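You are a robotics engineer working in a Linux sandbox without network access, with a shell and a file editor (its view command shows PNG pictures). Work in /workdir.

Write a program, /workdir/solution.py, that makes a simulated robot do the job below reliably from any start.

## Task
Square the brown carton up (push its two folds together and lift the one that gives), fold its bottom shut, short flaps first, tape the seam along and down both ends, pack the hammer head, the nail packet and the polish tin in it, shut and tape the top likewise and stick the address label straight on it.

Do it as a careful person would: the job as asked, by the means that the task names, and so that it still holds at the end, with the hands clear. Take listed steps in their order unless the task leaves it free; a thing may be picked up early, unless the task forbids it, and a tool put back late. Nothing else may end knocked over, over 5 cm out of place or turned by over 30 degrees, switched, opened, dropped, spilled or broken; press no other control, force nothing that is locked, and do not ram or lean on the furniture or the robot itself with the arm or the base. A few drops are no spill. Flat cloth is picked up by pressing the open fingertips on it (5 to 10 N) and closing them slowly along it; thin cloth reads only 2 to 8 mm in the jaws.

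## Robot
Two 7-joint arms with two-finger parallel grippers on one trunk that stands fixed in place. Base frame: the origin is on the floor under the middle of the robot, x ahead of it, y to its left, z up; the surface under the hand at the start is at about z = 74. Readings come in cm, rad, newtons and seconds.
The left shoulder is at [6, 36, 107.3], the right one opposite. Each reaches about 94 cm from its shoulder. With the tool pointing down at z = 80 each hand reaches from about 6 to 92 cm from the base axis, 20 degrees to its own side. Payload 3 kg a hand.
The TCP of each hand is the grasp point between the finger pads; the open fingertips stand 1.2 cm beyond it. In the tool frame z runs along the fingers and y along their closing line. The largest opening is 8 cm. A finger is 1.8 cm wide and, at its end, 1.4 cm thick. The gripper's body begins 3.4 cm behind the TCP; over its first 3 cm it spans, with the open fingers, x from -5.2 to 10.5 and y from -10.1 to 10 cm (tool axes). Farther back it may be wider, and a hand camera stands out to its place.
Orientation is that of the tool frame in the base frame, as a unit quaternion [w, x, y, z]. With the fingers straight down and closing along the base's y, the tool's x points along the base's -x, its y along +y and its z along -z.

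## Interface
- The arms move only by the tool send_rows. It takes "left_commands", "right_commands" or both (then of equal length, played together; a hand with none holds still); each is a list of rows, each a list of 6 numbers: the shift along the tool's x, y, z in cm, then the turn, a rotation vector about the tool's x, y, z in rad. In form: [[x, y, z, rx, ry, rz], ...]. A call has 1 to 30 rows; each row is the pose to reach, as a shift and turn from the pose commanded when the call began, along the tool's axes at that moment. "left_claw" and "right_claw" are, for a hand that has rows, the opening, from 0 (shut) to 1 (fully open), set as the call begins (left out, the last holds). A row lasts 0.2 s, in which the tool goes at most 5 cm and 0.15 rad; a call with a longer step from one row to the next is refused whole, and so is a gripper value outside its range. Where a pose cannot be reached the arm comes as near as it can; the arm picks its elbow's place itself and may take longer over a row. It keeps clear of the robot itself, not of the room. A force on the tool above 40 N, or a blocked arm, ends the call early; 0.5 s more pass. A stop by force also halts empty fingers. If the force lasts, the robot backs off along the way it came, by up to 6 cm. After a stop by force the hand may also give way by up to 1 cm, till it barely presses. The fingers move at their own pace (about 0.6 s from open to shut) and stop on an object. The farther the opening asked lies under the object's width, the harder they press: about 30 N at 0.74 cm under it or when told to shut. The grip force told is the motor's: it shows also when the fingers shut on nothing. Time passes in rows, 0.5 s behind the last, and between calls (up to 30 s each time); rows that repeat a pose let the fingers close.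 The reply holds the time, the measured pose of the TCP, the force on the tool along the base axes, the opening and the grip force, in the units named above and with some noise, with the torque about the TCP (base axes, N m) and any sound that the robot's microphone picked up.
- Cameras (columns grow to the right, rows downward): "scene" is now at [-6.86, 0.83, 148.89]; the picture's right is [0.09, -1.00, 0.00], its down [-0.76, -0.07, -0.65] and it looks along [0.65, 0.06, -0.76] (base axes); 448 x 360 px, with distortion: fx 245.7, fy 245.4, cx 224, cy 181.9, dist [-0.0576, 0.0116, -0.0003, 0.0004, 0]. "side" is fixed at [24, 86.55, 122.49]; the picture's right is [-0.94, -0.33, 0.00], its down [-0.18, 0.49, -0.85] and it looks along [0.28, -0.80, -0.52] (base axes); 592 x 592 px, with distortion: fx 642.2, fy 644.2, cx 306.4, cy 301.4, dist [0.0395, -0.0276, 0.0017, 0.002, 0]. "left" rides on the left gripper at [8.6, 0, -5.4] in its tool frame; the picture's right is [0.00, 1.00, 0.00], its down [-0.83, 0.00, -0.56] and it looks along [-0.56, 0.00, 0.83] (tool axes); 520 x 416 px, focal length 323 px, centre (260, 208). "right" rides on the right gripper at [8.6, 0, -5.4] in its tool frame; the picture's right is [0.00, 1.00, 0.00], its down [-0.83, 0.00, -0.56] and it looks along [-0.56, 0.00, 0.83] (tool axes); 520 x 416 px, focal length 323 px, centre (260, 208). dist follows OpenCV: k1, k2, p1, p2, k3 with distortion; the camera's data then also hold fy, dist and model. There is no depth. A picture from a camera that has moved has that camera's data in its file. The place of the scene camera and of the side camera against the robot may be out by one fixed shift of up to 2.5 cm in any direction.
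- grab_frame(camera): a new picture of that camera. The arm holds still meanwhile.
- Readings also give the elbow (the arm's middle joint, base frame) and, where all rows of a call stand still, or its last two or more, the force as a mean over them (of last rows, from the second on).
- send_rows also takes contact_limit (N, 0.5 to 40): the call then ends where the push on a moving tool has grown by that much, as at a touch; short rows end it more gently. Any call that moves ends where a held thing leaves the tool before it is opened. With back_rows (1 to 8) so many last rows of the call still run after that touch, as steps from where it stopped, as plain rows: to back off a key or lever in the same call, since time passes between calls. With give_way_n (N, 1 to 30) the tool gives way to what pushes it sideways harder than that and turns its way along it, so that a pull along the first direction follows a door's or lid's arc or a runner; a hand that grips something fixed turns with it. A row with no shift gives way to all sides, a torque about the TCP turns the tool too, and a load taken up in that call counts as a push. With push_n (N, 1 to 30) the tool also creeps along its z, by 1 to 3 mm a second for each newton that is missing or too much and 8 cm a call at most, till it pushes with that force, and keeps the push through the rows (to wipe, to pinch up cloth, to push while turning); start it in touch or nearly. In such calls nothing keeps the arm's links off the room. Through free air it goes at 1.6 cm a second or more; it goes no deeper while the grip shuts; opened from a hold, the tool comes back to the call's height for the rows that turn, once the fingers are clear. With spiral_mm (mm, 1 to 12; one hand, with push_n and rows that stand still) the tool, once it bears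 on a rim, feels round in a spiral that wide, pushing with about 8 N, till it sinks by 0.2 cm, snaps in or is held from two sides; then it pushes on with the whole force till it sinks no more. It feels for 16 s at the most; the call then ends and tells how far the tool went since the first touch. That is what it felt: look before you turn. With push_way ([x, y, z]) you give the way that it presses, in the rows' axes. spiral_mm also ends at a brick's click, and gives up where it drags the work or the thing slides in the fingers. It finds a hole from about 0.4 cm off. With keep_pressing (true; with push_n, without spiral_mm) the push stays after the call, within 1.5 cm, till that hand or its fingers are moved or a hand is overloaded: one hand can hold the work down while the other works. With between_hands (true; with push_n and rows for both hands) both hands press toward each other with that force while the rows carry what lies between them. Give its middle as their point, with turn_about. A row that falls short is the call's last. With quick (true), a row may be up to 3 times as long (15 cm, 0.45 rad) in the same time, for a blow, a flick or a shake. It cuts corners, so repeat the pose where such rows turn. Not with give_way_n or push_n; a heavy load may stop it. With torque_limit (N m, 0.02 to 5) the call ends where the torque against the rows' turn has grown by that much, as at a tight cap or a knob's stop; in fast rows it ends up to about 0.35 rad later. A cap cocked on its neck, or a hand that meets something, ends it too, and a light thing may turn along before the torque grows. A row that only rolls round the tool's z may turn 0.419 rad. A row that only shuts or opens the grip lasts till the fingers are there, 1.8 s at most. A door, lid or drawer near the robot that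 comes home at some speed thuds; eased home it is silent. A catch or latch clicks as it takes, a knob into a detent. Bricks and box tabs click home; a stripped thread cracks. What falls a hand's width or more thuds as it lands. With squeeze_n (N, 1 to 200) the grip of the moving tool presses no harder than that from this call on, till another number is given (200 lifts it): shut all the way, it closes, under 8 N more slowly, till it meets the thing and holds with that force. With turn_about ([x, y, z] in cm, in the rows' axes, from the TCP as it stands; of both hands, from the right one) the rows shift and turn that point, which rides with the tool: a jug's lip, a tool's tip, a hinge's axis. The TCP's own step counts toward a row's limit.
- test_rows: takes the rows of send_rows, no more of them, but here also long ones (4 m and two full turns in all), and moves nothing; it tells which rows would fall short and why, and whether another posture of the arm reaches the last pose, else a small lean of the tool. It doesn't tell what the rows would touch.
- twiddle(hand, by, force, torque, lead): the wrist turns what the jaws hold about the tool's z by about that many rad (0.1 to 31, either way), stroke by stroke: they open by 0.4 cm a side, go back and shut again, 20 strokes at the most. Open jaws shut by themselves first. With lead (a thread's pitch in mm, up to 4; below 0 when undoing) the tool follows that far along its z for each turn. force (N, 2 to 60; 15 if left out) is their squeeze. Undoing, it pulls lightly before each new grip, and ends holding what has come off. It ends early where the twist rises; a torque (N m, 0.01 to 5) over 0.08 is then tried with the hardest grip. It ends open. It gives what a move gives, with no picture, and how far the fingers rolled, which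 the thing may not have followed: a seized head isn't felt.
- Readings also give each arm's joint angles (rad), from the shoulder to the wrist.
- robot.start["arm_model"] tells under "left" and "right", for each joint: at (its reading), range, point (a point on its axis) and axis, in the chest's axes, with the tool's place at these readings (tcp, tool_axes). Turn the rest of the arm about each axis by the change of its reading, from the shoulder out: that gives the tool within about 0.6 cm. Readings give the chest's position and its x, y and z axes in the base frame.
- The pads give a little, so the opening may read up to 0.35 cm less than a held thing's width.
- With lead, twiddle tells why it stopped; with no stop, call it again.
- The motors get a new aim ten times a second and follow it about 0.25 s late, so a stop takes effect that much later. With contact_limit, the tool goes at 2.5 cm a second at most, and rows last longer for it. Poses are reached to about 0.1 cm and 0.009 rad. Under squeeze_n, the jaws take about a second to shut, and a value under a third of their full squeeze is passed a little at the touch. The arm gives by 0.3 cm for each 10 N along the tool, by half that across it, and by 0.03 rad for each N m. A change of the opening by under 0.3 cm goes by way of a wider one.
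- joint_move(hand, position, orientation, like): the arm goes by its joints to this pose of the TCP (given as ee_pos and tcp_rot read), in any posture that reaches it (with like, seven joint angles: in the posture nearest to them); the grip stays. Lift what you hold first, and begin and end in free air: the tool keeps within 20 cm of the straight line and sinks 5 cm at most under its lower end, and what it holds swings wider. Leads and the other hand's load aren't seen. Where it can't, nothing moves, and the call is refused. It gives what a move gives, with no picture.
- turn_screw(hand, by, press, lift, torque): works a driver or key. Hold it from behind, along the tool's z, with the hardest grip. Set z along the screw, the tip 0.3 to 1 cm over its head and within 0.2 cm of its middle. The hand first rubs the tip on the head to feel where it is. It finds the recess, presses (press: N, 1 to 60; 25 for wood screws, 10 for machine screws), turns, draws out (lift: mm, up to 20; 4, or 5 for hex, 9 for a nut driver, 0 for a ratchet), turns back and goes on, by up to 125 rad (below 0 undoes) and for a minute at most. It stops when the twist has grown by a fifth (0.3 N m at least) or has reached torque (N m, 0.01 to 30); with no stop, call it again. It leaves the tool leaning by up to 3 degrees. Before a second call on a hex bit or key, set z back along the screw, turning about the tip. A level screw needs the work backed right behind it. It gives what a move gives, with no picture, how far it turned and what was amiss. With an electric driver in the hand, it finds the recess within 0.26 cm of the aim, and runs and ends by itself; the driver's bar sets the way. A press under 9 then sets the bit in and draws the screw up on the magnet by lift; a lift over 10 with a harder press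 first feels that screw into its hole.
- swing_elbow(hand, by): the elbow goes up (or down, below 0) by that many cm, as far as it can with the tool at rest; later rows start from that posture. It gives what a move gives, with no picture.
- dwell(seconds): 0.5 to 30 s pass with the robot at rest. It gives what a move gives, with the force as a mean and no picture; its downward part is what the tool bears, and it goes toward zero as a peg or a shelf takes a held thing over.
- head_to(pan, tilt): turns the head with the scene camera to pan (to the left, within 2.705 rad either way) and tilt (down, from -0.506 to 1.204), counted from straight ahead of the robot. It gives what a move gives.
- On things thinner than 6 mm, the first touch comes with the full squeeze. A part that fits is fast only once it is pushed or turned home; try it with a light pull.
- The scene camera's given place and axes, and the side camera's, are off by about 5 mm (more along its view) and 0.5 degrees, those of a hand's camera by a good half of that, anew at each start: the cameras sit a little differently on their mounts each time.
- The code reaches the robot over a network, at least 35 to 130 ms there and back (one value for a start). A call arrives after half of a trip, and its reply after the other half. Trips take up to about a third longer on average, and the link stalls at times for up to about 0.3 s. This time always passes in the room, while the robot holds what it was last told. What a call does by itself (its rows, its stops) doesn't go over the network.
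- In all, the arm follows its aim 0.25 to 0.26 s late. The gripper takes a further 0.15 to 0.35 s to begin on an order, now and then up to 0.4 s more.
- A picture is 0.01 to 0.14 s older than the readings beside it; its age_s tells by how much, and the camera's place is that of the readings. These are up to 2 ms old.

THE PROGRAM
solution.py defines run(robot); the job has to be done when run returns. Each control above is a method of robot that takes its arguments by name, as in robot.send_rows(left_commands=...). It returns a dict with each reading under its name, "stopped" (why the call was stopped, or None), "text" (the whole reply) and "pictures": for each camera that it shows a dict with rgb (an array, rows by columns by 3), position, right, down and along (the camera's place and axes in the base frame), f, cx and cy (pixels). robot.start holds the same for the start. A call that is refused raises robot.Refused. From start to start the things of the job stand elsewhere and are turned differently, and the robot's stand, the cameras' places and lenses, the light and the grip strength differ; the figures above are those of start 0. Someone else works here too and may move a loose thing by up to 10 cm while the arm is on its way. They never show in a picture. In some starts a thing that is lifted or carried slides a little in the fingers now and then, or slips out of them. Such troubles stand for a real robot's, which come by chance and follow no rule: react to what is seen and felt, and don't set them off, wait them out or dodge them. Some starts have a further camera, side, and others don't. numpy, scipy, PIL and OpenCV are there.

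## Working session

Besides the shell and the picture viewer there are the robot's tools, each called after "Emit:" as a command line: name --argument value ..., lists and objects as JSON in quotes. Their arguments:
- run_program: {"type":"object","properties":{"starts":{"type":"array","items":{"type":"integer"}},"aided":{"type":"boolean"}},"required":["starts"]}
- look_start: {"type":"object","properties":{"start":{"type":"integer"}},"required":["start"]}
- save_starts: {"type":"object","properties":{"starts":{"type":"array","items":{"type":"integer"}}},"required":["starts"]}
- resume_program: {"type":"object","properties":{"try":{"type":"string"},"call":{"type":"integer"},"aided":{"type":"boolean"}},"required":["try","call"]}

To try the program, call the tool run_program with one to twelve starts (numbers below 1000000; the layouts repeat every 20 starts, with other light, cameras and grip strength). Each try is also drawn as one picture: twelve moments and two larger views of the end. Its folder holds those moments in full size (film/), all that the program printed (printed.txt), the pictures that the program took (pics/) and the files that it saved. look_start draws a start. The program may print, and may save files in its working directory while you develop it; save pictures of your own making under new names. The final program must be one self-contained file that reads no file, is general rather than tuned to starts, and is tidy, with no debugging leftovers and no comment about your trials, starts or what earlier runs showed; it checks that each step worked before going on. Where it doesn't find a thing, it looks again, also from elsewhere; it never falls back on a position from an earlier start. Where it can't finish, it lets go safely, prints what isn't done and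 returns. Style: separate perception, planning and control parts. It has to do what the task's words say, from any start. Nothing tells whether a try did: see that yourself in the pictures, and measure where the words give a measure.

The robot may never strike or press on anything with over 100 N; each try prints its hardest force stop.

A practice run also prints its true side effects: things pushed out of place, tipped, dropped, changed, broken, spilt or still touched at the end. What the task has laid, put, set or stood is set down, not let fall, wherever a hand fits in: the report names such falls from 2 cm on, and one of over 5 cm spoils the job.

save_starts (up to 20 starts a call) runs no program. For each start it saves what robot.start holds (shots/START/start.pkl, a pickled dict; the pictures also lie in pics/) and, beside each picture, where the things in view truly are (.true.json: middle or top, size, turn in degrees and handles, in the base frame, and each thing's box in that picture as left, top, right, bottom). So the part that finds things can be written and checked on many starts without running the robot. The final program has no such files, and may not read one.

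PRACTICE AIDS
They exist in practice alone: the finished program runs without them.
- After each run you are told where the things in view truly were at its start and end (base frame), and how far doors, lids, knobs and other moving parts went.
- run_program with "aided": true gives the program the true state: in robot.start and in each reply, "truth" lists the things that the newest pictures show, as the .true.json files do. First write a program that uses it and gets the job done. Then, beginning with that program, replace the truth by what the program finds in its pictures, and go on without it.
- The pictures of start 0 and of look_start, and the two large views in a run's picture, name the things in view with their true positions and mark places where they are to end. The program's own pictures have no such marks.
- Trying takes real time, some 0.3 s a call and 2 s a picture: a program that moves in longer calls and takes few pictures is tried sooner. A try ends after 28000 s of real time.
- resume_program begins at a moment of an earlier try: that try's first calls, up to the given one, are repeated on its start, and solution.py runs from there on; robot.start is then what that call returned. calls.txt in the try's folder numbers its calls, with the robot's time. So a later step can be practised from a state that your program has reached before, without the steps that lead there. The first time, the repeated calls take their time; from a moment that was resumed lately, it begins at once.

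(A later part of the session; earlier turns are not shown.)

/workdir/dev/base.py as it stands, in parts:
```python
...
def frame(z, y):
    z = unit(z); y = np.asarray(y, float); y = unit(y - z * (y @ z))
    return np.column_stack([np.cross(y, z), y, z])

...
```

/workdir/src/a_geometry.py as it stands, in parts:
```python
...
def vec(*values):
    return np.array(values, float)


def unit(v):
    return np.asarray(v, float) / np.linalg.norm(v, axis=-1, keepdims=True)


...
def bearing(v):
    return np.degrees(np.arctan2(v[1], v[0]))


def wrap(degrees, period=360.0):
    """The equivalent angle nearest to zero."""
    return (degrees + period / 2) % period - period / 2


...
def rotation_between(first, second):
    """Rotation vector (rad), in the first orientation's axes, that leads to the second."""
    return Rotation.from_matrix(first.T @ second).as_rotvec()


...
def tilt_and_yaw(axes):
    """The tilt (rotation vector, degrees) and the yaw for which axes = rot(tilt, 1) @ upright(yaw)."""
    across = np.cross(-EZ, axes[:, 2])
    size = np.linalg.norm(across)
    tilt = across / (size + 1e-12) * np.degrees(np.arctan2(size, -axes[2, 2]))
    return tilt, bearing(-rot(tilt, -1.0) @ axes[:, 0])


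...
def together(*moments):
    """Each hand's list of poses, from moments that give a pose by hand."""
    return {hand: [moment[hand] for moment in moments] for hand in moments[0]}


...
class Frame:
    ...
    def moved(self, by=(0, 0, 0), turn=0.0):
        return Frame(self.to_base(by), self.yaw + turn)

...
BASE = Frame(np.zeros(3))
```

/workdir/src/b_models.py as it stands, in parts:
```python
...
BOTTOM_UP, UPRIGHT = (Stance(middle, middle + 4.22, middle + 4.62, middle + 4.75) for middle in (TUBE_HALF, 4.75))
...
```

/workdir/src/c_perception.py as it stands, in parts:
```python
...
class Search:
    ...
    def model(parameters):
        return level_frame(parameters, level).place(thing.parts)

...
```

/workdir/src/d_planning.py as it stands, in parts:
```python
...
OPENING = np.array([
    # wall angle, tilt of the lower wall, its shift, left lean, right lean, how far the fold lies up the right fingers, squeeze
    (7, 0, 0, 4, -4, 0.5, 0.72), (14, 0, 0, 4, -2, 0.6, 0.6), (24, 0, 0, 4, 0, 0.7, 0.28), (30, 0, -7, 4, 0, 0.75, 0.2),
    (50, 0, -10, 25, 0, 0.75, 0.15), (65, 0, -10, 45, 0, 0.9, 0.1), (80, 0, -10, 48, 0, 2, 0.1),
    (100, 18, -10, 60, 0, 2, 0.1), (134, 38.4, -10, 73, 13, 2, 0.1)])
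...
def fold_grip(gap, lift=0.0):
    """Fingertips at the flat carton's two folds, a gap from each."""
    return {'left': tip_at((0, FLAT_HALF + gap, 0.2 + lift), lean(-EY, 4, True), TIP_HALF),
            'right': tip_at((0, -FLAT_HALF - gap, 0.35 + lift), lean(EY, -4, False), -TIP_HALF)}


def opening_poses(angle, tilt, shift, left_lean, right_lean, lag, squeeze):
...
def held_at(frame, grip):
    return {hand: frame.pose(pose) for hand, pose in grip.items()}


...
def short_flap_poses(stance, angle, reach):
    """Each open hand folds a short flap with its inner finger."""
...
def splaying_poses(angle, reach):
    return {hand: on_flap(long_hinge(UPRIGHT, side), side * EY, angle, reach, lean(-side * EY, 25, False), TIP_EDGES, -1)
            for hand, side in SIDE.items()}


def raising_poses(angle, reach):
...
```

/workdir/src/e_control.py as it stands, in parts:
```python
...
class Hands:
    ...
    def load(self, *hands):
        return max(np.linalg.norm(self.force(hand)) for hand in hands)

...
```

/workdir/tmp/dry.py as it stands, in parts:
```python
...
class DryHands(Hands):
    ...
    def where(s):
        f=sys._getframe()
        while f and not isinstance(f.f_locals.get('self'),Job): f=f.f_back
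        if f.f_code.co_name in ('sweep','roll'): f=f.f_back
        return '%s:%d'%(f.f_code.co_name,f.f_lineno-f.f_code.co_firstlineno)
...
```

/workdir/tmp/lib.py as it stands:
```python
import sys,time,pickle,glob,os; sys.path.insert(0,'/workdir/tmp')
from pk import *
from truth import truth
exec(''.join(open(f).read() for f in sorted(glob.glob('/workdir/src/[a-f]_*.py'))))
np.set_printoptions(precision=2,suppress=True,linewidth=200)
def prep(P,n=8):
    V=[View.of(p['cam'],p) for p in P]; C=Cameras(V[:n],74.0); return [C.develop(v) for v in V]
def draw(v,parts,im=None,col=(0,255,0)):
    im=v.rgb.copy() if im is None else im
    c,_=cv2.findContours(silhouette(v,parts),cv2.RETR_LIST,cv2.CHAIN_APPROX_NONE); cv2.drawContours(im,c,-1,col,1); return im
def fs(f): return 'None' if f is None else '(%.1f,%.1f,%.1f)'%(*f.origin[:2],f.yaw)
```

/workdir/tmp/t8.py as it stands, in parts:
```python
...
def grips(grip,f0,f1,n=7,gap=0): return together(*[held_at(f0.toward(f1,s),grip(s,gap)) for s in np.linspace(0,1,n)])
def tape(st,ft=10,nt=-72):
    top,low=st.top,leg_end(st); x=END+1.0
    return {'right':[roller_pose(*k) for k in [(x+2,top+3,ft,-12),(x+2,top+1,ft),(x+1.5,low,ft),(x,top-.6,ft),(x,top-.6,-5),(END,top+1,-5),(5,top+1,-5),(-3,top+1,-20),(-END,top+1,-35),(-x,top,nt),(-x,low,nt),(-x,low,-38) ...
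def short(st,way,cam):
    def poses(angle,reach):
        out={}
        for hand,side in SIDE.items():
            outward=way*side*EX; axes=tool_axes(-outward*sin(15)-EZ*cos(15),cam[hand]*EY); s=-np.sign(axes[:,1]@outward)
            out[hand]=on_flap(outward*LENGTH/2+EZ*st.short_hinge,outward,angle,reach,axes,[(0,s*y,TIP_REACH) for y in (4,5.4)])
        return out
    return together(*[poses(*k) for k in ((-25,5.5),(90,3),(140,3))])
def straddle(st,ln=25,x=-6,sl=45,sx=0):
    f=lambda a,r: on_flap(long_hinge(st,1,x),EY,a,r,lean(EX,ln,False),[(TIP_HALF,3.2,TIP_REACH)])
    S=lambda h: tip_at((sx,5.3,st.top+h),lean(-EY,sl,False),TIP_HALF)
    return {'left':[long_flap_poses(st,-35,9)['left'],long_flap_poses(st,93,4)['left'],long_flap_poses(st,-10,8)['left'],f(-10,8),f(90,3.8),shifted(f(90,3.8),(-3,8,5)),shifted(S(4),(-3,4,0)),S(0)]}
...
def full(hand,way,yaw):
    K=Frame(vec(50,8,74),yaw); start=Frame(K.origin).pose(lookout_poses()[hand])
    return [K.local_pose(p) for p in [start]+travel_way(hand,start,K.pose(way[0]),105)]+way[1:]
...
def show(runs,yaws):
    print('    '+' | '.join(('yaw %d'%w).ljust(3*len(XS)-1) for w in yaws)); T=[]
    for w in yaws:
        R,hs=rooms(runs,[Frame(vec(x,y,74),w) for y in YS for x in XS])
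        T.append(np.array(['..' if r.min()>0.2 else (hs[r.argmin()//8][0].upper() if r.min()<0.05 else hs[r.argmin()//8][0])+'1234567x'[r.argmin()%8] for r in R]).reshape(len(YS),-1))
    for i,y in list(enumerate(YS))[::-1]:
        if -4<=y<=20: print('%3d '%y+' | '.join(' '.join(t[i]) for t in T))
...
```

```bash
cd /workdir && cat tmp/arm.py && python - <<'E'
import pickle,numpy as np
np.set_printoptions(precision=1,suppress=True,linewidth=200)
L=pickle.load(open('tmp/layouts.pkl','rb'))
for k in range(20):
    P=L[k]; print(k,P['d'].round(0),' '.join('%s(%.0f,%.0f,%.0f)'%(n.split()[-1][:4],*P[n][0],P[n][1]) for n in P if n!='d'))
E
python tmp/t8.py
```

```text
import numpy as np, pickle
from scipy.spatial.transform import Rotation as Rot
from scipy.optimize import least_squares
S=pickle.load(open('/workdir/shots/0/start.pkl','rb')); M=S['arm_model']; CH=np.array([0,0,107.3])
def fk(h,q):
    m=M[h]; R=np.eye(3); t=np.zeros(3); pts=[]
    for i in range(7):
        p=np.array(m['point'][i]); a=np.array(m['axis'][i]); a=a/np.linalg.norm(a)
        pts.append(R@p+t+CH)
        Ri=Rot.from_rotvec(a*(q[i]-m['at'][i])).as_matrix()
        t=t+R@(p-Ri@p); R=R@Ri
    return R@np.array(m['tcp'])+t+CH, R@np.array(m['tool_axes']).T, np.array(pts)
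RG=np.array(M['left']['range'])
def ik(h,p,R,q0=None,w=0.02):
    q0=np.array(M[h]['at'] if q0 is None else q0); mid=RG.mean(1); half=(RG[:,1]-RG[:,0])/2
    def f(q):
        P,Q,pts=fk(h,q)
        return np.r_[(P-p),30*Rot.from_matrix(Q.T@R).as_rotvec(),w*(q-q0),0.3*((q-mid)/half)**5]
    r=least_squares(f,np.clip(q0,RG[:,0]+1e-3,RG[:,1]-1e-3),bounds=(RG[:,0],RG[:,1]),max_nfev=60)
    return r.x,np.linalg.norm(r.fun[:6]),np.minimum(r.x-RG[:,0],RG[:,1]-r.x)
def rep(h,p,R,q0=None,tag=''):
    q,e,m=ik(h,p,R,q0); pts=fk(h,q)[2]
    print('%-22s err %.1f margin %.2f(j%d) q %s elbow %s wrist %s'%(tag,e,m.min(),m.argmin()+1,np.round(q,1),np.round(pts[3]),np.round(pts[4])))
    return q
0 [0. 0.] gun(57,-17,10) leaf(77,11,0) head(41,45,-103) pack(51,36,-49) tin(45,-30,-61) feed(65,43,0) cart(51,12,0)
1 [-5.  0.] gun(52,-17,10) leaf(71,12,0) head(38,51,45) pack(40,41,92) tin(44,-34,-21) feed(60,43,0) cart(51,14,-19)
2 [ 5. -5.] gun(62,-22,10) leaf(81,16,-12) head(43,38,-65) pack(53,41,-106) tin(55,-39,10) feed(66,38,-3) cart(52,6,5)
3 [  0. -10.] gun(57,-27,10) leaf(76,2,4) head(56,38,76) pack(43,30,-48) tin(42,-50,-179) feed(66,34,0) cart(58,3,32)
4 [-5.  0.] gun(52,-17,10) leaf(76,12,-5) head(46,56,118) pack(44,38,-124) tin(60,-32,51) feed(61,39,-16) cart(45,9,30)
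5 [5. 5.] gun(62,-12,10) leaf(81,17,1) head(73,36,-160) pack(56,50,142) tin(55,-30,-51) feed(70,48,0) cart(56,17,0)
6 [-10.   5.] gun(47,-12,10) leaf(70,27,-3) head(43,55,115) pack(45,41,-75) tin(34,-32,46) feed(57,50,11) cart(40,16,27)
7 [ -5. -10.] gun(52,-27,10) leaf(72,10,-0) head(46,40,4) pack(42,26,-142) tin(39,-42,47) feed(61,25,-20) cart(41,-5,-25)
8 [5. 0.] gun(62,-17,10) leaf(81,17,-4) head(52,47,-155) pack(48,35,12) tin(62,-35,-135) feed(68,45,31) cart(59,9,-88)
9 [0. 0.] gun(57,-17,10) leaf(77,11,-0) head(37,42,-105) pack(51,43,149) tin(36,-19,102) feed(65,43,0) cart(51,12,0)
10 [15. -5.] gun(72,-22,10) leaf(95,8,-1) head(56,28,-169) pack(64,40,154) tin(60,-40,-24) feed(84,39,4) cart(64,5,23)
11 [ -5. -10.] gun(52,-27,10) leaf(71,2,-1) head(38,30,-101) pack(45,42,58) tin(49,-44,-70) feed(60,33,0) cart(49,2,-64)
12 [-10.  -5.] gun(47,-22,10) leaf(65,-1,1) head(30,38,-22) pack(40,39,-82) tin(42,-39,-160) feed(51,32,3) cart(41,4,22)
13 [-10. -10.] gun(47,-27,10) leaf(68,-5,-3) head(30,27,92) pack(34,43,-155) tin(26,-21,-164) feed(50,31,6) cart(41,1,-25)
14 [-5. -5.] gun(52,-22,16) leaf(72,11,-1) head(34,26,-97) pack(41,39,-44) tin(39,-38,136) feed(57,41,-17) cart(53,11,19)
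15 [-10. -10.] gun(47,-27,10) leaf(68,2,-0) head(35,25,-94) pack(38,38,-172) tin(49,-43,-146) feed(51,36,-17) cart(47,-1,-54)
16 [ -5. -10.] gun(52,-27,10) leaf(73,2,-4) head(36,32,-180) pack(46,44,-56) tin(31,-27,16) feed(64,34,-10) cart(44,11,-97)
17 [-10.  -5.] gun(47,-22,10) leaf(70,6,5) head(39,35,63) pack(48,30,73) tin(45,-38,-171) feed(64,37,-6) cart(37,2,12)
18 [0. 0.] gun(57,-17,10) leaf(77,10,0) head(53,48,-130) pack(49,37,-11) tin(49,-33,-55) feed(71,45,30) cart(50,11,34)
19 [-10. -10.] gun(47,-27,10) leaf(66,1,-0) head(38,39,-84) pack(29,25,-84) tin(34,-46,94) feed(55,33,0) cart(41,2,0)
[32, 36, 40, 44, 48, 52, 56, 60, 64, 68]
tape
    yaw -10                       | yaw 0                         | yaw 10                        | yaw 20                       
 20 R5 R5 R5 R5 R5 R5 r5 rx Rx Rx | R5 Rx R5 Rx Rx rx Rx Rx Rx Rx | R5 Rx Rx Rx Rx Rx Rx Rx Rx Rx | Rx Rx Rx Rx Rx Rx Rx Rx Rx Rx
 16 Rx R5 R5 R5 R5 R5 r5 r5 Rx Rx | Rx Rx Rx r5 rx .. .. Rx Rx Rx | Rx Rx Rx .. .. .. Rx Rx Rx Rx | Rx Rx r4 r4 .. Rx Rx Rx Rx Rx
 12 R5 R5 R5 R5 R5 R5 r5 .. .. Rx | Rx Rx Rx Rx r5 .. .. .. Rx Rx | Rx R5 r4 r4 r4 .. .. Rx Rx Rx | R4 R4 R4 r4 r4 .. Rx Rx Rx Rx
  8 R5 R5 R5 Rx R5 R5 r5 .. .. Rx | Rx R5 R5 R5 r4 .. .. .. Rx Rx | R5 R4 R4 R4 r4 r4 .. Rx Rx Rx | R4 R4 R4 R4 r4 .. Rx Rx Rx Rx
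  4 Rx R5 R5 R5 R5 r5 r5 .. .. .. | Rx R5 R5 R4 R4 r4 r4 .. Rx Rx | R5 R4 R4 R4 R4 r4 r4 Rx Rx Rx | R4 R4 R4 R4 R4 r4 Rx Rx Rx Rx
  0 Rx R5 R5 R5 R5 R4 r4 .. .. .. | Rx Rx R4 R4 R4 R4 r4 .. .. Rx | Rx R4 R4 R4 R4 R4 r4 .. Rx Rx | Rx R4 R4 R4 R4 r4 Rx Rx Rx Rx
 -4 Rx Rx R5 R5 R4 R4 r4 r4 .. .. | Rx Rx R4 R4 R4 R4 R4 r4 .. Rx | Rx R4 R4 R4 R4 R4 r4 .. Rx Rx | Rx R2 R4 R4 R4 r4 .. Rx Rx Rx
straddle (25, -6, 45)
    yaw -10                       | yaw 0                         | yaw 10                        | yaw 20                       
 20 Lx L4 L4 Lx Lx Lx Lx Lx .. .. | Lx L2 Lx Lx Lx Lx Lx Lx Lx .. | Lx Lx Lx L4 Lx Lx Lx Lx Lx Lx | Lx Lx Lx L4 Lx L5 Lx Lx Lx Lx
 16 Lx Lx Lx Lx Lx Lx Lx Lx .. .. | Lx L4 Lx Lx Lx Lx Lx Lx Lx .. | Lx L4 L4 Lx Lx Lx Lx Lx Lx Lx | Lx Lx L4 L4 L6 Lx Lx Lx Lx Lx
 12 L4 Lx Lx Lx Lx Lx Lx Lx lx .. | Lx Lx L4 Lx Lx Lx Lx Lx Lx .. | Lx Lx L4 L4 L6 Lx Lx Lx Lx Lx | Lx L6 L4 L4 L6 Lx Lx Lx Lx Lx
  8 Lx Lx Lx Lx Lx Lx Lx Lx .. .. | Lx L4 Lx Lx Lx Lx Lx Lx Lx .. | L6 L4 L4 Lx L6 Lx Lx Lx Lx lx | L6 Lx Lx Lx Lx Lx Lx Lx Lx Lx
  4 L4 L4 Lx Lx Lx Lx Lx Lx .. .. | L4 L4 Lx L6 Lx Lx Lx Lx Lx .. | Lx L4 Lx L1 Lx Lx Lx Lx Lx .. | L6 Lx Lx Lx Lx Lx Lx Lx Lx Lx
  0 L4 Lx L1 Lx Lx Lx Lx Lx .. .. | L4 Lx Lx Lx Lx Lx Lx Lx .. .. | Lx L4 Lx Lx Lx Lx Lx Lx Lx .. | Lx L4 Lx Lx Lx Lx Lx Lx Lx lx
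 -4 Lx L1 Lx Lx Lx Lx Lx .. .. .. | Lx L1 Lx Lx Lx Lx Lx Lx .. .. | Lx Lx Lx Lx Lx Lx Lx Lx lx .. | Lx Lx Lx Lx L1 Lx Lx Lx Lx ..
straddle (12, -7, 35)
    yaw -10                       | yaw 0                         | yaw 10                        | yaw 20                       
 20 L2 L4 L4 L4 Lx l4 Lx .. .. .. | Lx L4 L4 L4 Lx l4 .. .. .. .. | Lx L4 L4 L4 Lx l4 l4 Lx .. .. | Lx L4 L4 L4 Lx Lx Lx Lx .. ..
 16 L4 L4 L4 Lx Lx l4 lx .. .. .. | Lx L4 L4 Lx Lx l4 .. .. .. .. | L2 L4 L4 Lx Lx Lx Lx Lx .. .. | Lx L4 L4 Lx Lx Lx Lx Lx .. ..
 12 L4 L4 Lx Lx l4 l4 Lx .. .. .. | L4 L4 L4 Lx Lx lx lx .. .. .. | L4 L4 L4 Lx Lx Lx Lx Lx .. .. | L4 L4 Lx Lx Lx Lx Lx Lx .. ..
  8 L4 L4 Lx L4 l4 .. lx .. .. .. | L4 L4 Lx Lx Lx Lx Lx .. .. .. | L4 L4 Lx Lx Lx Lx Lx .. .. .. | Lx Lx Lx Lx Lx Lx Lx lx .. ..
  4 L4 Lx Lx Lx Lx .. .. .. .. .. | L4 Lx Lx Lx Lx Lx .. .. .. .. | Lx Lx Lx Lx Lx Lx Lx .. .. .. | Lx Lx Lx Lx Lx Lx Lx .. .. ..
  0 Lx Lx Lx Lx lx Lx .. .. .. .. | Lx Lx Lx Lx Lx Lx .. .. .. .. | Lx Lx Lx Lx Lx Lx .. .. .. .. | L5 Lx Lx Lx L6 Lx Lx .. .. ..
 -4 Lx Lx Lx Lx Lx .. .. .. .. .. | Lx Lx Lx l1 Lx .. .. .. .. .. | Lx Lx L1 L1 Lx l1 .. .. .. .. | Lx Lx Lx Lx Lx Lx lx .. .. ..
overturn
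    yaw -10                       | yaw 0                         | yaw 10                        | yaw 20                       
 20 R5 R5 R5 R5 R5 R5 R5 R2 R2 Rx | L4 l4 l4 .. Rx .. .. .. .. Rx | L4 L4 L4 l4 .. .. .. .. .. Rx | L4 L4 L4 L4 l4 .. Lx .. .. Rx
 16 L4 l4 l4 .. .. .. .. r6 Rx Rx | L4 L4 l4 .. .. .. .. .. .. Rx | L4 L4 L4 l4 .. .. .. .. .. Rx | L4 L4 L4 L4 l4 .. lx .. .. Rx
 12 L4 l4 l4 .. .. .. .. .. .. .. | L4 L4 l4 .. .. .. .. .. .. .. | L4 L4 L4 l4 .. .. .. .. .. .. | L4 L4 L2 L2 L2 l6 Lx .. .. ..
  8 L4 l4 l4 .. .. .. .. .. .. .. | L4 L4 l4 .. .. lx .. .. .. .. | L4 L4 L4 Lx .. .. .. .. .. .. | L2 L2 L2 L2 L2 .. .. .. .. ..
  4 L4 l4 .. .. .. .. .. .. .. .. | Lx L4 l4 .. .. .. .. .. .. .. | L2 L2 L2 L2 l6 .. .. .. .. .. | L2 L2 L2 L2 L2 L5 .. .. .. ..
  0 R4 r4 r4 .. .. .. .. .. .. .. | L2 L2 l2 .. .. .. .. .. .. .. | L2 L2 L2 L2 .. .. .. .. .. .. | L6 L2 L2 L2 L2 Lx .. .. .. ..
 -4 R4 R4 r4 .. .. .. .. .. .. .. | L2 L2 L2 .. .. .. .. .. .. .. | L2 L2 L2 L2 Lx .. .. .. .. .. | L6 L2 L2 L2 L2 .. .. .. .. ..
splay+raise
    yaw -10                       | yaw 0                         | yaw 10                        | yaw 20                       
 20 Rx l4 l4 Lx .. .. .. .. .. Rx | L4 L4 l4 .. .. .. .. .. .. Rx | L4 L4 L4 l4 .. .. .. .. .. Rx | L4 L4 L4 l4 Lx .. .. .. .. Rx
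 16 L4 l4 l4 Lx .. .. .. .. .. Rx | L4 L4 l4 Lx .. .. .. .. .. Rx | L4 L4 L4 l4 .. .. .. .. .. Rx | L4 L4 L4 l4 Lx .. .. .. .. Rx
 12 L4 l4 l4 .. .. .. .. .. .. .. | L4 L4 l4 Lx .. .. .. .. .. .. | L4 L4 L4 l4 .. .. .. .. .. .. | Lx L4 L4 L4 l4 .. .. .. .. R4
  8 R4 r4 Lx .. .. .. .. .. .. .. | L4 L4 l4 .. .. .. .. .. .. .. | L4 L4 L4 l4 .. .. .. .. .. .. | L4 L4 L4 L4 l4 .. .. .. .. ..
  4 R4 R4 r4 .. .. .. .. .. .. .. | L4 l4 Lx .. .. .. .. .. .. .. | L4 L4 L4 l4 .. .. .. .. .. .. | Lx L4 L4 L4 l4 .. .. .. .. ..
  0 R4 R4 r4 .. .. .. .. .. .. .. | L4 l4 l4 .. .. .. .. .. .. .. | L4 L4 l4 l4 .. .. .. .. .. .. | Lx L4 Lx l4 l4 .. .. .. .. ..
 -4 R4 R4 r4 r4 .. .. .. .. .. .. | R4 l4 .. .. .. .. .. .. .. .. | L4 L4 l4 .. .. .. .. .. .. .. | Lx Lx L4 l4 .. .. .. .. .. ..
short top, left far
    yaw -10                       | yaw 0                         | yaw 10                        | yaw 20                       
 20 L4 l4 l4 .. .. .. .. Lx Lx Lx | L4 l4 l4 .. .. .. .. Lx Lx Lx | L4 l4 l4 .. .. .. .. Lx Lx Lx | L4 l4 l4 .. .. .. .. .. Lx Lx
 16 L4 l4 l4 .. .. .. .. Lx Lx Lx | L4 l4 l4 .. .. .. .. Lx Lx Lx | L4 l4 Rx .. .. .. .. Lx Lx Lx | L4 l4 l4 rx .. .. .. .. Lx Lx
 12 L4 l4 l4 .. .. .. Lx Lx Lx Lx | L4 l4 l4 .. .. .. .. Lx Lx Lx | L4 l4 l4 Rx .. .. .. Lx Lx Lx | L4 l4 l4 Rx Rx .. .. lx Lx Lx
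  8 L4 l4 l4 .. .. .. Lx Lx Lx Lx | L4 l4 l4 Rx .. .. Lx Lx Lx Lx | L4 l4 l4 .. Rx .. .. Lx Lx Lx | L4 l4 l4 rx Rx .. .. Lx Lx Lx
  4 l4 l4 .. Rx .. Lx Lx Lx Lx Lx | l4 l4 .. .. Rx .. Lx Lx Lx Lx | l4 l4 .. .. Rx .. Lx Lx Lx Lx | l4 l4 r4 Rx Rx Rx .. Lx Lx Lx
  0 l4 l4 .. .. Rx Lx Lx Lx Lx Lx | l4 l4 .. .. Rx Lx Lx Lx Lx Lx | l4 r4 r4 r4 Rx Rx Lx Lx Lx Lx | R4 Rx Rx Rx Rx Rx Rx Lx Lx Lx
 -4 l4 .. .. .. Lx Lx Lx Lx Lx Lx | r4 r4 r4 r4 Rx Rx Lx Lx Lx Lx | R4 R4 R4 Rx Rx Rx Lx Lx Lx Lx | R4 Rx Rx Rx Rx Rx Lx Lx Lx Lx
squaring
    yaw -20                       | yaw -10                       | yaw 0                         | yaw 10                       
 20 Rx l4 l4 .. .. .. .. .. .. Rx | Rx l4 l4 .. .. .. .. .. .. Rx | Lx L4 l4 .. .. .. .. .. .. Rx | Lx Lx L4 l4 .. .. .. .. .. Rx
 16 Rx Rx l4 .. .. .. .. .. .. Rx | Rx Rx l4 .. .. .. .. .. .. Rx | Lx L4 l4 .. .. .. .. .. .. Rx | Lx Lx L4 l4 .. .. .. .. .. Rx
 12 Rx Rx Rx .. .. .. .. .. .. .. | Rx Rx l4 .. .. .. .. .. .. .. | Rx Rx l4 .. .. .. .. .. .. .. | Lx Lx L4 l4 l7 .. .. .. .. ..
  8 Rx Rx Rx Rx .. .. .. .. .. .. | Rx Rx Rx .. .. .. .. .. .. .. | Rx Rx l4 .. .. .. .. .. .. .. | Lx Lx l4 L7 L7 l7 l7 .. .. ..
  4 Rx Rx Rx Rx .. .. .. .. .. .. | Rx Rx Rx .. .. .. .. .. .. .. | Rx Rx l7 l7 l7 .. .. .. .. .. | Rx L4 L7 L7 L7 L7 l7 l7 l7 ..
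  0 Rx Rx Rx Rx .. .. .. .. .. .. | Rx Rx Rx rx .. .. .. .. .. .. | Rx Rx Rx L7 l7 l7 .. .. .. .. | Rx Rx L7 L7 L7 L7 L7 l7 l7 l7
 -4 Rx Rx Rx Rx r4 .. .. .. .. .. | Rx Rx Rx rx .. .. .. .. .. .. | Rx Rx Rx L7 L7 l7 l7 .. .. .. | Rx Rx L7 L7 L7 L7 L7 L7 L7 l7
standing, short
    yaw -20                       | yaw -10                       | yaw 0                         | yaw 10                       
 20 R5 R5 Rx R5 R5 Rx Rx Rx Lx Lx | Lx Rx R5 R2 R5 r5 .. .. r7 Rx | L4 Lx Lx l4 .. .. .. r7 r7 Rx | L4 L4 L4 Lx l4 .. r7 r7 R7 Rx
 16 R5 R5 Rx R5 R5 R5 R5 R5 r5 Lx | Lx Rx Rx R5 r5 .. .. .. .. Rx | Rx L4 Lx l4 .. .. .. .. r7 Rx | Rx L4 L4 Lx l4 .. .. r7 r7 Rx
 12 Lx R5 Rx R5 R5 R5 R5 r5 r5 Lx | R5 Rx R5 r5 .. .. .. .. .. .. | Rx L4 L4 l4 .. .. .. .. .. r7 | Lx L4 Lx L4 l4 .. .. .. r7 R7
  8 R5 R5 Rx R5 R5 r5 r5 r5 .. Lx | Rx Rx l4 .. .. .. .. .. .. .. | L4 Lx L4 l4 .. .. .. .. .. r7 | Lx L4 L4 Lx l4 .. .. .. r7 r7
  4 R5 R5 R5 R5 r5 r5 .. .. .. Lx | Rx L4 l4 .. .. .. .. .. .. .. | L4 L4 L4 l4 .. .. .. .. .. .. | L6 L6 L6 Lx l4 .. .. .. .. r7
  0 R5 Rx R5 r5 r5 .. .. .. l7 Lx | Lx R4 r4 .. .. .. .. .. .. .. | L6 L6 Lx l4 .. .. .. .. .. .. | L6 L6 L6 L6 .. .. .. .. .. r7
 -4 Lx Rx R4 r4 .. .. .. .. l7 Lx | R4 Lx R4 r4 .. .. .. .. .. l7 | L6 L6 r4 .. .. .. .. .. .. .. | L6 L6 L6 L6 .. .. .. .. .. ..
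```

View /workdir/start0/pics/000_scene.png

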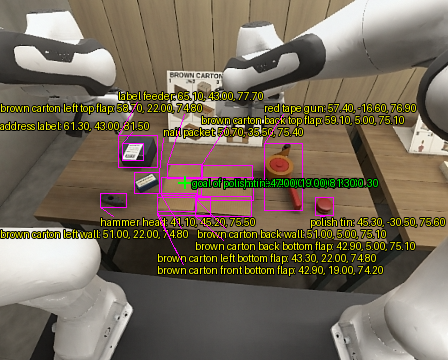

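```bash
cd /workdir && cp -r src bak/src_044 && cat > tmp/armb.py <<'E'
def between(first, second, step, swing):
    """Poses from one pose to another, no farther apart than a step (cm) and a swing (rad)."""
    turn = rotation_between(first[1], second[1])
    count = int(np.ceil(max(np.linalg.norm(second[0] - first[0]) / step, np.linalg.norm(turn) / swing, 1e-9)))
    return [(first[0] + (second[0] - first[0]) * t, first[1] @ Rotation.from_rotvec(turn * t).as_matrix()) for t in np.linspace(0, 1, count + 1)[1:]]


class Arm:
    """Foretells an arm's joints, which follow the tool with the least turning, for many cases at once."""

    EASY = vec(0.0, -0.3, 0.0, 2.3, 0.0, 1.05, -0.7)
    LEVER = 30.0            # cm that a radian of the tool's turn counts for

    def __init__(self, model, chest):
        self.rest, self.range = vec(*model['at']), np.array(model['range'])
        self.points, self.axes = np.array(model['point']) + chest, unit(model['axis'])
        self.tool = vec(*model['tcp']) + chest, np.array(model['tool_axes']).T

    def _chain(self, joints):
        """The TCP, the tool's axes and the Jacobian."""
        turn, shift, points, axes = np.tile(np.eye(3), (len(joints), 1, 1)), 0, [], []
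        for point, axis, angles in zip(self.points, self.axes, (joints - self.rest).T):
            points.append(turn @ point + shift)
            axes.append(turn @ axis)
            turn = turn @ Rotation.from_rotvec(angles[:, None] * axis).as_matrix()
            shift = points[-1] - turn @ point
        position, axes = turn @ self.tool[0] + shift, np.stack(axes, axis=2)
        levers = np.cross(axes, position[:, :, None] - np.stack(points, axis=2), axis=1)
        return position, turn @ self.tool[1], np.concatenate([levers, self.LEVER * axes], axis=1)

    def _toward(self, joints, positions, axes, steps):
        joints, miss, busy = joints.copy(), np.zeros(len(joints)), np.arange(len(joints))
        for _ in range(steps):
            position, turn, jacobian = self._chain(joints[busy])
            error = np.hstack([positions[busy] - position, self.LEVER * Rotation.from_matrix(axes[busy] @ turn.transpose(0, 2, 1)).as_rotvec()])
            miss[busy] = np.linalg.norm(error, axis=1)
            pull = np.linalg.solve(jacobian @ jacobian.transpose(0, 2, 1) + 2 * np.eye(6), error[:, :, None])
            change = (jacobian.transpose(0, 2, 1) @ pull)[:, :, 0]
            joints[busy] += change * 0.2 / np.maximum(np.abs(change).max(axis=1, keepdims=True), 0.2)
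            busy = busy[miss[busy] > 0.25]
            if not len(busy): break
        return joints, miss

    def ease(self, frames, way, full=False):
        """For each frame, the least room (rad) that the joints keep on a way given in it; below 0 the way is out of reach."""
        origins, turns = np.array([frame.origin for frame in frames]), np.array([frame.axes for frame in frames])
        heading = np.radians(bearing((origins + turns @ way[0][0] - self.points[0]).T))
        joints = np.tile(self.EASY, (len(frames), 1))
        joints[:, 0], joints[:, 6] = -heading, heading - np.radians(tilt_and_yaw(way[0][1])[1] + np.array([frame.yaw for frame in frames]))
        poses = [way[0]] + [pose for pair in zip(way, way[1:]) for pose in between(*pair, 4.0, 0.15)]
        room = np.full((len(frames), 8), np.inf)
        for k, (position, axes) in enumerate(poses):
            joints, miss = self._toward(joints, origins + turns @ position, turns @ axes, 8 if k else 30)
            if not k:
                joints[:, 6] = self.EASY[6] + wrap(joints[:, 6] - self.EASY[6], 2 * np.pi)
            room = np.minimum(room, np.column_stack([np.minimum(joints - self.range[:, 0], self.range[:, 1] - joints), np.where(miss>0.25,-miss,9)]))
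        self.last=joints
        return room if full else room.min(axis=1)
E
cat > tmp/t9.py <<'E'
exec(open('/workdir/tmp/t8.py').read().split("if __name__")[0])
XS=range(36,65,3); YS=range(-2,20,3)
if __name__=='__main__':
    t=time.time()
    print(list(XS)); Y=(-10,0,5,10)
    print('tape'); show([tape(BOTTOM_UP,3),tape(UPRIGHT,3)],Y)
    for a in ((25,-6,45),(15,-6,35)): print('straddle',a); show([straddle(st,*a) for st in (BOTTOM_UP,UPRIGHT)],Y)
    print('overturn'); show([grips(overturning_grip,BASE.moved((0,0,17)),BASE.moved((0,0,13)),13)],Y)
    print('splay+raise'); show([together(splaying_poses(10,9),splaying_poses(-90,4),splaying_poses(-155,4.2)),together(raising_poses(-105,10),raising_poses(-60,6),raising_poses(10,5))],Y)
    print('short top, left far'); show([short(UPRIGHT,1,dict(left=1,right=-1))],Y)
    print('squaring'); show([together(fold_grip(1.5),*[opening_poses(*k) for k in OPENING])],(-20,-10,-5,0))
    print('standing, short'); show([grips(standing_grip,BASE.moved((0,0,7)),BASE.moved((0,0,12))),together(*[held_at(BASE.moved(turn=-90),short_flap_poses(BOTTOM_UP,*k)) for k in ((-25,5.5),(90,3),(165,3))])],(-20,-10,-5,0))
    print(time.time()-t)
E
python tmp/t9.py
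```

```text
[36, 39, 42, 45, 48, 51, 54, 57, 60, 63]
tape
    yaw -10                       | yaw 0                         | yaw 5                         | yaw 10                       
 19 R5 R5 R5 R5 R5 R5 R5 r5 r5 .. | R5 R5 R5 r5 r5 .. .. .. .. Rx | R5 R5 R5 .. .. .. .. .. Rx Rx | R5 R5 r5 .. .. .. .. Rx Rx Rx
 16 R5 R5 R5 R5 R5 R5 R5 r5 r5 .. | R5 R5 R5 r5 r5 .. .. .. .. Rx | R5 R5 r5 .. .. .. .. .. R4 Rx | R5 r5 .. .. .. .. .. .. Rx Rx
 13 R5 R5 R5 R5 R5 R5 r5 r5 .. .. | R5 R5 R5 r5 r5 .. .. .. .. .. | R5 R5 r5 r4 .. .. .. .. .. Rx | R5 r4 r4 r4 .. .. .. .. R4 Rx
 10 R5 R5 R5 R5 R5 R5 r5 r5 .. .. | R5 R5 R5 R5 r4 .. .. .. .. .. | R5 R5 R4 r4 r4 .. .. .. .. R4 | R5 R4 R4 r4 r4 r4 .. .. .. Rx
  7 R5 R5 R5 R5 R5 R5 r5 r5 .. .. | R5 R5 R5 R4 r4 r4 .. .. .. .. | R5 R4 R4 R4 r4 r4 r4 .. .. .. | R4 R4 R4 R4 R4 r4 r4 .. .. R4
  4 R5 R5 R5 R5 R5 R5 r5 .. .. .. | R5 R5 R4 R4 R4 r4 r4 .. .. .. | R5 R4 R4 R4 R4 r4 r4 .. .. .. | R4 R4 R4 R4 R4 r4 r4 .. .. R4
  1 R5 R5 R5 R5 R5 R4 r4 .. .. .. | R5 R5 R4 R4 R4 R4 r4 r4 .. .. | R5 R4 R4 R4 R4 R4 r4 r4 .. .. | R4 R4 R4 R4 R4 R4 r4 r4 .. ..
 -2 Rx R5 R5 R5 R4 R4 r4 r4 .. .. | R2 R5 R4 R4 R4 R4 R4 r4 r4 .. | R4 R4 R4 R4 R4 R4 R4 r4 r4 .. | R4 R4 R4 R4 R4 R4 r4 r4 .. ..
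straddle (25, -6, 45)
    yaw -10                       | yaw 0                         | yaw 5                         | yaw 10                       
 19 L4 L4 L4 L4 L4 L4 Lx .. .. .. | L4 L4 L4 L4 L1 Lx Lx Lx L6 .. | L2 L4 L4 L4 L1 Lx Lx l4 L6 .. | L2 L4 L4 L4 L6 L4 Lx Lx L6 ..
 16 L4 L4 L4 L4 L4 L4 L6 Lx .. .. | L4 L4 L4 L1 L1 Lx Lx l4 L6 .. | L4 L4 L4 L1 L4 Lx Lx l4 L6 .. | L4 L4 L4 L4 L6 Lx Lx Lx L6 ..
 13 L4 Lx L4 L1 L4 L6 L6 Lx .. .. | L4 L4 L4 L1 L1 Lx l4 Lx .. .. | L4 L4 L4 L1 L4 Lx Lx L6 L6 .. | L4 L4 L4 L4 L6 Lx l4 L6 L6 ..
 10 L4 L4 L1 L1 Lx Lx Lx Lx .. .. | L4 L4 L1 L1 Lx Lx l4 L6 .. .. | L4 L4 L4 L1 Lx Lx L6 L6 .. .. | L4 L4 L4 L1 L6 Lx L6 L6 L6 ..
  7 L4 L1 L1 L1 Lx l4 Lx .. .. .. | L4 L4 L1 L6 Lx l4 L6 L6 .. .. | L4 L4 L4 L6 L1 l4 L6 L6 .. .. | L4 L4 L4 L1 L6 L6 L6 L6 .. ..
  4 L4 L1 L1 Lx Lx Lx L6 .. .. .. | L4 L1 L1 Lx l4 L6 L6 .. .. .. | L4 L4 L1 L6 l4 L6 L6 L6 .. .. | L4 L4 L1 L6 L1 L6 L6 L6 .. ..
  1 L1 L1 L1 Lx l4 L6 .. .. .. .. | L1 L1 L1 l1 L6 L6 L6 .. .. .. | L4 L4 L1 L6 L6 L6 L6 .. .. .. | L4 L4 L1 L6 L6 L6 L6 L6 .. ..
 -2 L1 L1 l4 L6 L6 L6 .. .. .. .. | L4 L1 L6 L6 L6 L6 .. .. .. .. | L4 L1 L6 L1 L6 L6 L6 .. .. .. | L4 L1 L1 L6 L6 L6 L6 .. .. ..
straddle (15, -6, 35)
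    yaw -10                       | yaw 0                         | yaw 5                         | yaw 10                       
 19 L4 L4 L4 L4 L4 l4 l4 .. .. .. | L4 L4 L4 L4 L4 l4 l4 .. .. .. | L4 L4 L4 L4 L4 L4 l4 .. .. .. | L4 L4 L4 L4 L4 L4 l4 .. .. ..
 16 L4 L4 L4 L4 L4 l4 .. .. .. .. | L4 L4 L4 L4 L4 l4 l4 .. .. .. | L4 L4 L4 L4 L4 l4 l4 .. .. .. | L4 L4 L4 L4 L4 l4 l4 .. .. ..
 13 L4 L4 L4 L4 l4 l4 .. .. .. .. | L4 L4 L4 L4 L4 l4 .. .. .. .. | L4 L4 L4 L4 L4 l4 l4 .. .. .. | L4 L4 L4 L4 L4 l4 l4 .. .. ..
 10 L4 L4 L4 L4 l4 l4 .. .. .. .. | L4 L4 L4 L4 l4 l4 .. .. .. .. | L4 L4 L4 L4 l4 l4 .. .. .. .. | L4 L4 L4 L4 L4 l4 .. Lx .. ..
  7 L4 L4 L4 l4 l4 .. .. .. .. .. | L4 L4 L4 L4 l4 .. .. .. .. .. | L4 L4 L4 L4 l4 l4 .. .. .. .. | L4 L4 L4 L4 Lx L1 .. .. .. ..
  4 L4 L4 L4 l4 l4 .. .. .. .. .. | L4 L4 L4 l4 l4 L1 .. .. .. .. | L4 L4 L4 l4 Lx .. .. .. .. .. | L4 L1 Lx Lx L1 .. .. .. .. ..
  1 L4 L4 l4 l4 .. .. .. .. .. .. | L4 L4 l4 Lx l1 .. .. .. .. .. | Lx Lx Lx l1 .. .. .. .. .. .. | L5 Lx Lx L1 l4 .. .. .. .. ..
 -2 L4 l4 l4 .. .. .. .. .. .. .. | Lx Lx L1 .. Lx .. .. .. .. .. | Lx Lx L1 L1 .. .. .. .. .. .. | L1 Lx l1 L1 .. .. l1 .. .. ..
overturn
    yaw -10                       | yaw 0                         | yaw 5                         | yaw 10                       
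 19 R5 r5 r5 r5 r5 r5 R5 R5 r2 r2 | l4 l4 l4 .. .. .. .. .. .. .. | L4 l4 l4 .. .. .. .. .. .. .. | L4 L4 l4 l4 .. .. .. .. .. ..
 16 l4 l4 l4 .. .. .. .. .. r6 R6 | L4 l4 l4 .. .. .. .. .. .. .. | L4 L4 l4 .. .. .. .. .. .. .. | L4 L4 l4 l4 .. .. .. .. .. ..
 13 l4 l4 l4 .. .. .. .. .. .. .. | L4 l4 l4 .. .. .. .. .. .. .. | L4 L4 l4 .. .. .. .. .. .. .. | L4 L4 L4 l4 .. .. .. .. .. ..
 10 l4 l4 .. .. .. .. .. .. .. .. | L4 l4 l4 .. .. .. .. .. .. .. | L4 L4 l4 .. .. .. .. .. .. .. | L4 L4 L4 l4 .. .. .. .. .. ..
  7 l4 l4 .. .. .. .. .. .. .. .. | L4 l4 l4 .. .. .. .. .. .. .. | L4 L4 l4 .. .. .. .. .. .. .. | L4 L2 L2 l6 .. .. .. .. .. ..
  4 l4 l4 .. .. .. .. .. .. .. .. | L4 l4 l4 .. .. .. .. .. .. .. | L2 L2 l6 .. .. .. .. .. .. .. | L2 L2 L2 L2 l6 .. .. .. .. ..
  1 r4 r4 .. .. .. .. .. .. .. .. | L2 L6 .. .. .. .. .. .. .. .. | L2 L2 L2 l6 .. .. .. .. .. .. | L2 L2 L2 L2 .. .. .. .. .. ..
 -2 r4 r4 .. .. .. .. .. .. .. .. | L2 L2 l6 .. .. .. .. .. .. .. | L2 L2 L2 .. .. .. .. .. .. .. | L2 L2 L2 L2 .. .. .. .. .. ..
splay+raise
    yaw -10                       | yaw 0                         | yaw 5                         | yaw 10                       
 19 l4 l4 l4 .. .. .. .. .. .. .. | L4 l4 l4 .. .. .. .. .. .. .. | L4 L4 l4 .. .. .. .. .. .. .. | L4 L4 l4 .. .. .. .. .. .. ..
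 16 l4 l4 l4 .. .. .. .. .. .. .. | L4 l4 l4 .. .. .. .. .. .. .. | L4 L4 l4 .. .. .. .. .. .. .. | L4 L4 l4 .. .. .. .. .. .. ..
 13 l4 l4 l4 .. .. .. .. .. .. .. | L4 l4 l4 .. .. .. .. .. .. .. | L4 l4 l4 .. .. .. .. .. .. .. | L4 L4 l4 .. .. .. .. .. .. ..
 10 l4 l4 .. .. .. .. .. .. .. .. | L4 l4 l4 .. .. .. .. .. .. .. | L4 l4 l4 .. .. .. .. .. .. .. | L4 L4 l4 .. .. .. .. .. .. ..
  7 R4 r4 .. .. .. .. .. .. .. .. | l4 l4 .. .. .. .. .. .. .. .. | L4 l4 l4 .. .. .. .. .. .. .. | L4 L4 l4 l4 .. .. .. .. .. ..
  4 R4 r4 r4 .. .. .. .. .. .. .. | l4 l4 .. .. .. .. .. .. .. .. | L4 l4 l4 .. .. .. .. .. .. .. | L4 L4 l4 .. .. .. .. .. .. ..
  1 R4 r4 r4 .. .. .. .. .. .. .. | l4 l4 .. .. .. .. .. .. .. .. | L4 l4 l4 .. .. .. .. .. .. .. | L4 L4 l4 .. .. .. .. .. .. ..
 -2 R4 R4 r4 .. .. .. .. .. .. .. | l4 l4 .. .. .. .. .. .. .. .. | L4 l4 .. .. .. .. .. .. .. .. | L4 L4 l4 .. .. .. .. .. .. ..
short top, left far
    yaw -10                       | yaw 0                         | yaw 5                         | yaw 10                       
 19 l4 l4 l4 .. .. .. .. .. Lx Lx | l4 l4 l4 .. .. .. .. .. Lx Lx | l4 l4 l4 .. .. .. .. .. Lx Lx | l4 l4 l4 .. .. .. .. .. L4 Lx
 16 l4 l4 l4 .. .. .. .. .. Lx Lx | l4 l4 l4 .. .. .. .. .. Lx Lx | l4 l4 l4 .. .. .. .. .. Lx Lx | l4 l4 l4 .. .. .. .. .. Lx Lx
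 13 l4 l4 l4 .. .. .. .. Lx Lx Lx | l4 l4 l4 .. .. .. .. .. Lx Lx | l4 l4 l4 .. .. .. .. .. Lx Lx | l4 l4 l4 .. .. .. .. .. Lx Lx
 10 l4 l4 .. .. .. .. .. Lx Lx Lx | l4 l4 .. .. .. .. .. Lx Lx Lx | l4 l4 .. .. .. .. .. L4 Lx Lx | l4 l4 .. .. .. .. .. .. Lx Lx
  7 l4 l4 .. .. .. .. Lx Lx Lx Lx | l4 l4 .. .. .. .. .. Lx Lx Lx | l4 l4 .. .. .. .. .. Lx Lx Lx | l4 l4 .. .. .. .. .. L4 Lx Lx
  4 l4 l4 .. .. .. .. Lx Lx Lx Lx | l4 l4 .. .. .. .. L4 Lx Lx Lx | l4 l4 .. .. .. .. .. Lx Lx Lx | l4 l4 .. .. .. .. .. Lx Lx Lx
  1 l4 .. .. .. .. Lx Lx Lx Lx Lx | l4 .. .. .. .. .. Lx Lx Lx Lx | l4 .. .. .. .. .. Lx Lx Lx Lx | r4 r4 r4 .. .. .. .. Lx Lx Lx
 -2 .. .. .. .. .. Lx Lx Lx Lx Lx | r4 r4 .. .. .. L4 Lx Lx Lx Lx | r4 r4 r4 r4 .. .. Lx Lx Lx Lx | r4 r4 r4 r4 r4 .. Lx Lx Lx Lx
squaring
    yaw -20                       | yaw -10                       | yaw -5                        | yaw 0                        
 19 l4 l4 l4 .. .. .. .. .. .. .. | l4 l4 l4 .. .. .. .. .. .. .. | l4 l4 l4 .. .. .. .. .. .. .. | L4 l4 l4 .. .. .. .. .. .. ..
 16 l4 l4 l4 .. .. .. .. .. .. .. | l4 l4 l4 .. .. .. .. .. .. .. | l4 l4 l4 .. .. .. .. .. .. .. | L4 l4 l4 .. .. .. .. .. .. ..
 13 l4 l4 l4 .. .. .. .. .. .. .. | Rx l4 l4 .. .. .. .. .. .. .. | l4 l4 l4 .. .. .. .. .. .. .. | L4 l4 l4 .. .. .. .. .. .. ..
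 10 l4 l4 .. .. .. .. .. .. .. .. | Rx l4 .. .. .. .. .. .. .. .. | l4 l4 .. .. .. .. .. .. .. .. | L4 l4 l4 .. .. .. .. .. .. ..
  7 r4 r4 r4 .. .. .. .. .. .. .. | l4 l4 .. .. .. .. .. .. .. .. | l4 l4 .. .. .. .. .. .. .. .. | L4 l4 .. .. .. .. .. .. .. ..
  4 R4 r4 r4 r4 .. .. .. .. .. .. | r4 r4 .. .. .. .. .. .. .. .. | r4 r4 .. .. .. .. .. .. .. .. | l4 l7 l7 l7 l7 .. .. .. .. ..
  1 R4 R4 r4 r4 .. .. .. .. .. .. | Rx r4 r4 .. .. .. .. .. .. .. | r4 l7 l7 l7 .. .. .. .. .. .. | L7 L7 L7 l7 l7 l7 .. .. .. ..
 -2 Rx R4 R4 r4 r4 .. .. .. .. .. | Rx r4 r4 .. .. .. .. .. .. .. | L7 L7 L7 l7 l7 .. .. .. .. .. | L7 L7 L7 L7 L7 l7 l7 .. .. ..
standing, short
    yaw -20                       | yaw -10                       | yaw -5                        | yaw 0                        
 19 R5 R5 R5 R5 R5 R5 R2 R5 R5 R6 | R5 R5 R2 R5 r5 r5 r5 .. .. .. | R2 R5 r5 r5 .. .. .. .. .. r7 | L4 L4 l4 .. .. .. .. .. .. r7
 16 R5 R5 R5 R5 R5 R2 R5 R5 R5 r5 | R5 R2 R5 r5 r5 r5 .. .. .. .. | R2 l4 l4 .. .. .. .. .. .. .. | L4 L4 l4 l4 .. .. .. .. .. r7
 13 R5 R5 R5 R5 R5 R5 R5 R5 r5 r5 | R5 R5 r5 r5 r5 .. .. .. .. .. | L4 L4 l4 .. .. .. .. .. .. .. | L4 L4 l4 l4 .. .. .. .. .. ..
 10 R5 R5 R5 R5 R5 R5 R5 r5 r5 .. | R5 r5 r5 r5 .. .. .. .. .. .. | L4 L4 l4 .. .. .. .. .. .. .. | L4 L4 l4 l4 .. .. .. .. .. ..
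  7 R5 R5 R5 R5 R5 r5 r5 r5 .. .. | L4 l4 l4 .. .. .. .. .. .. .. | L4 L4 l4 .. .. .. .. .. .. .. | L4 L4 l4 l4 .. .. .. .. .. ..
  4 R5 R2 R5 R5 r5 r5 r5 .. .. .. | L4 l4 l4 .. .. .. .. .. .. .. | L4 l4 l4 .. .. .. .. .. .. .. | L4 L4 l4 l4 .. .. .. .. .. ..
  1 R5 R5 r5 r5 r5 .. .. .. .. .. | R4 r4 r4 .. .. .. .. .. .. .. | L4 l4 l4 .. .. .. .. .. .. .. | L6 L4 l4 .. .. .. .. .. .. ..
 -2 R4 R4 r4 r4 .. .. .. .. .. .. | R4 R4 r4 .. .. .. .. .. .. .. | R4 r4 r4 .. .. .. .. .. .. .. | L6 l4 l4 .. .. .. .. .. .. ..
11.128385305404663
```

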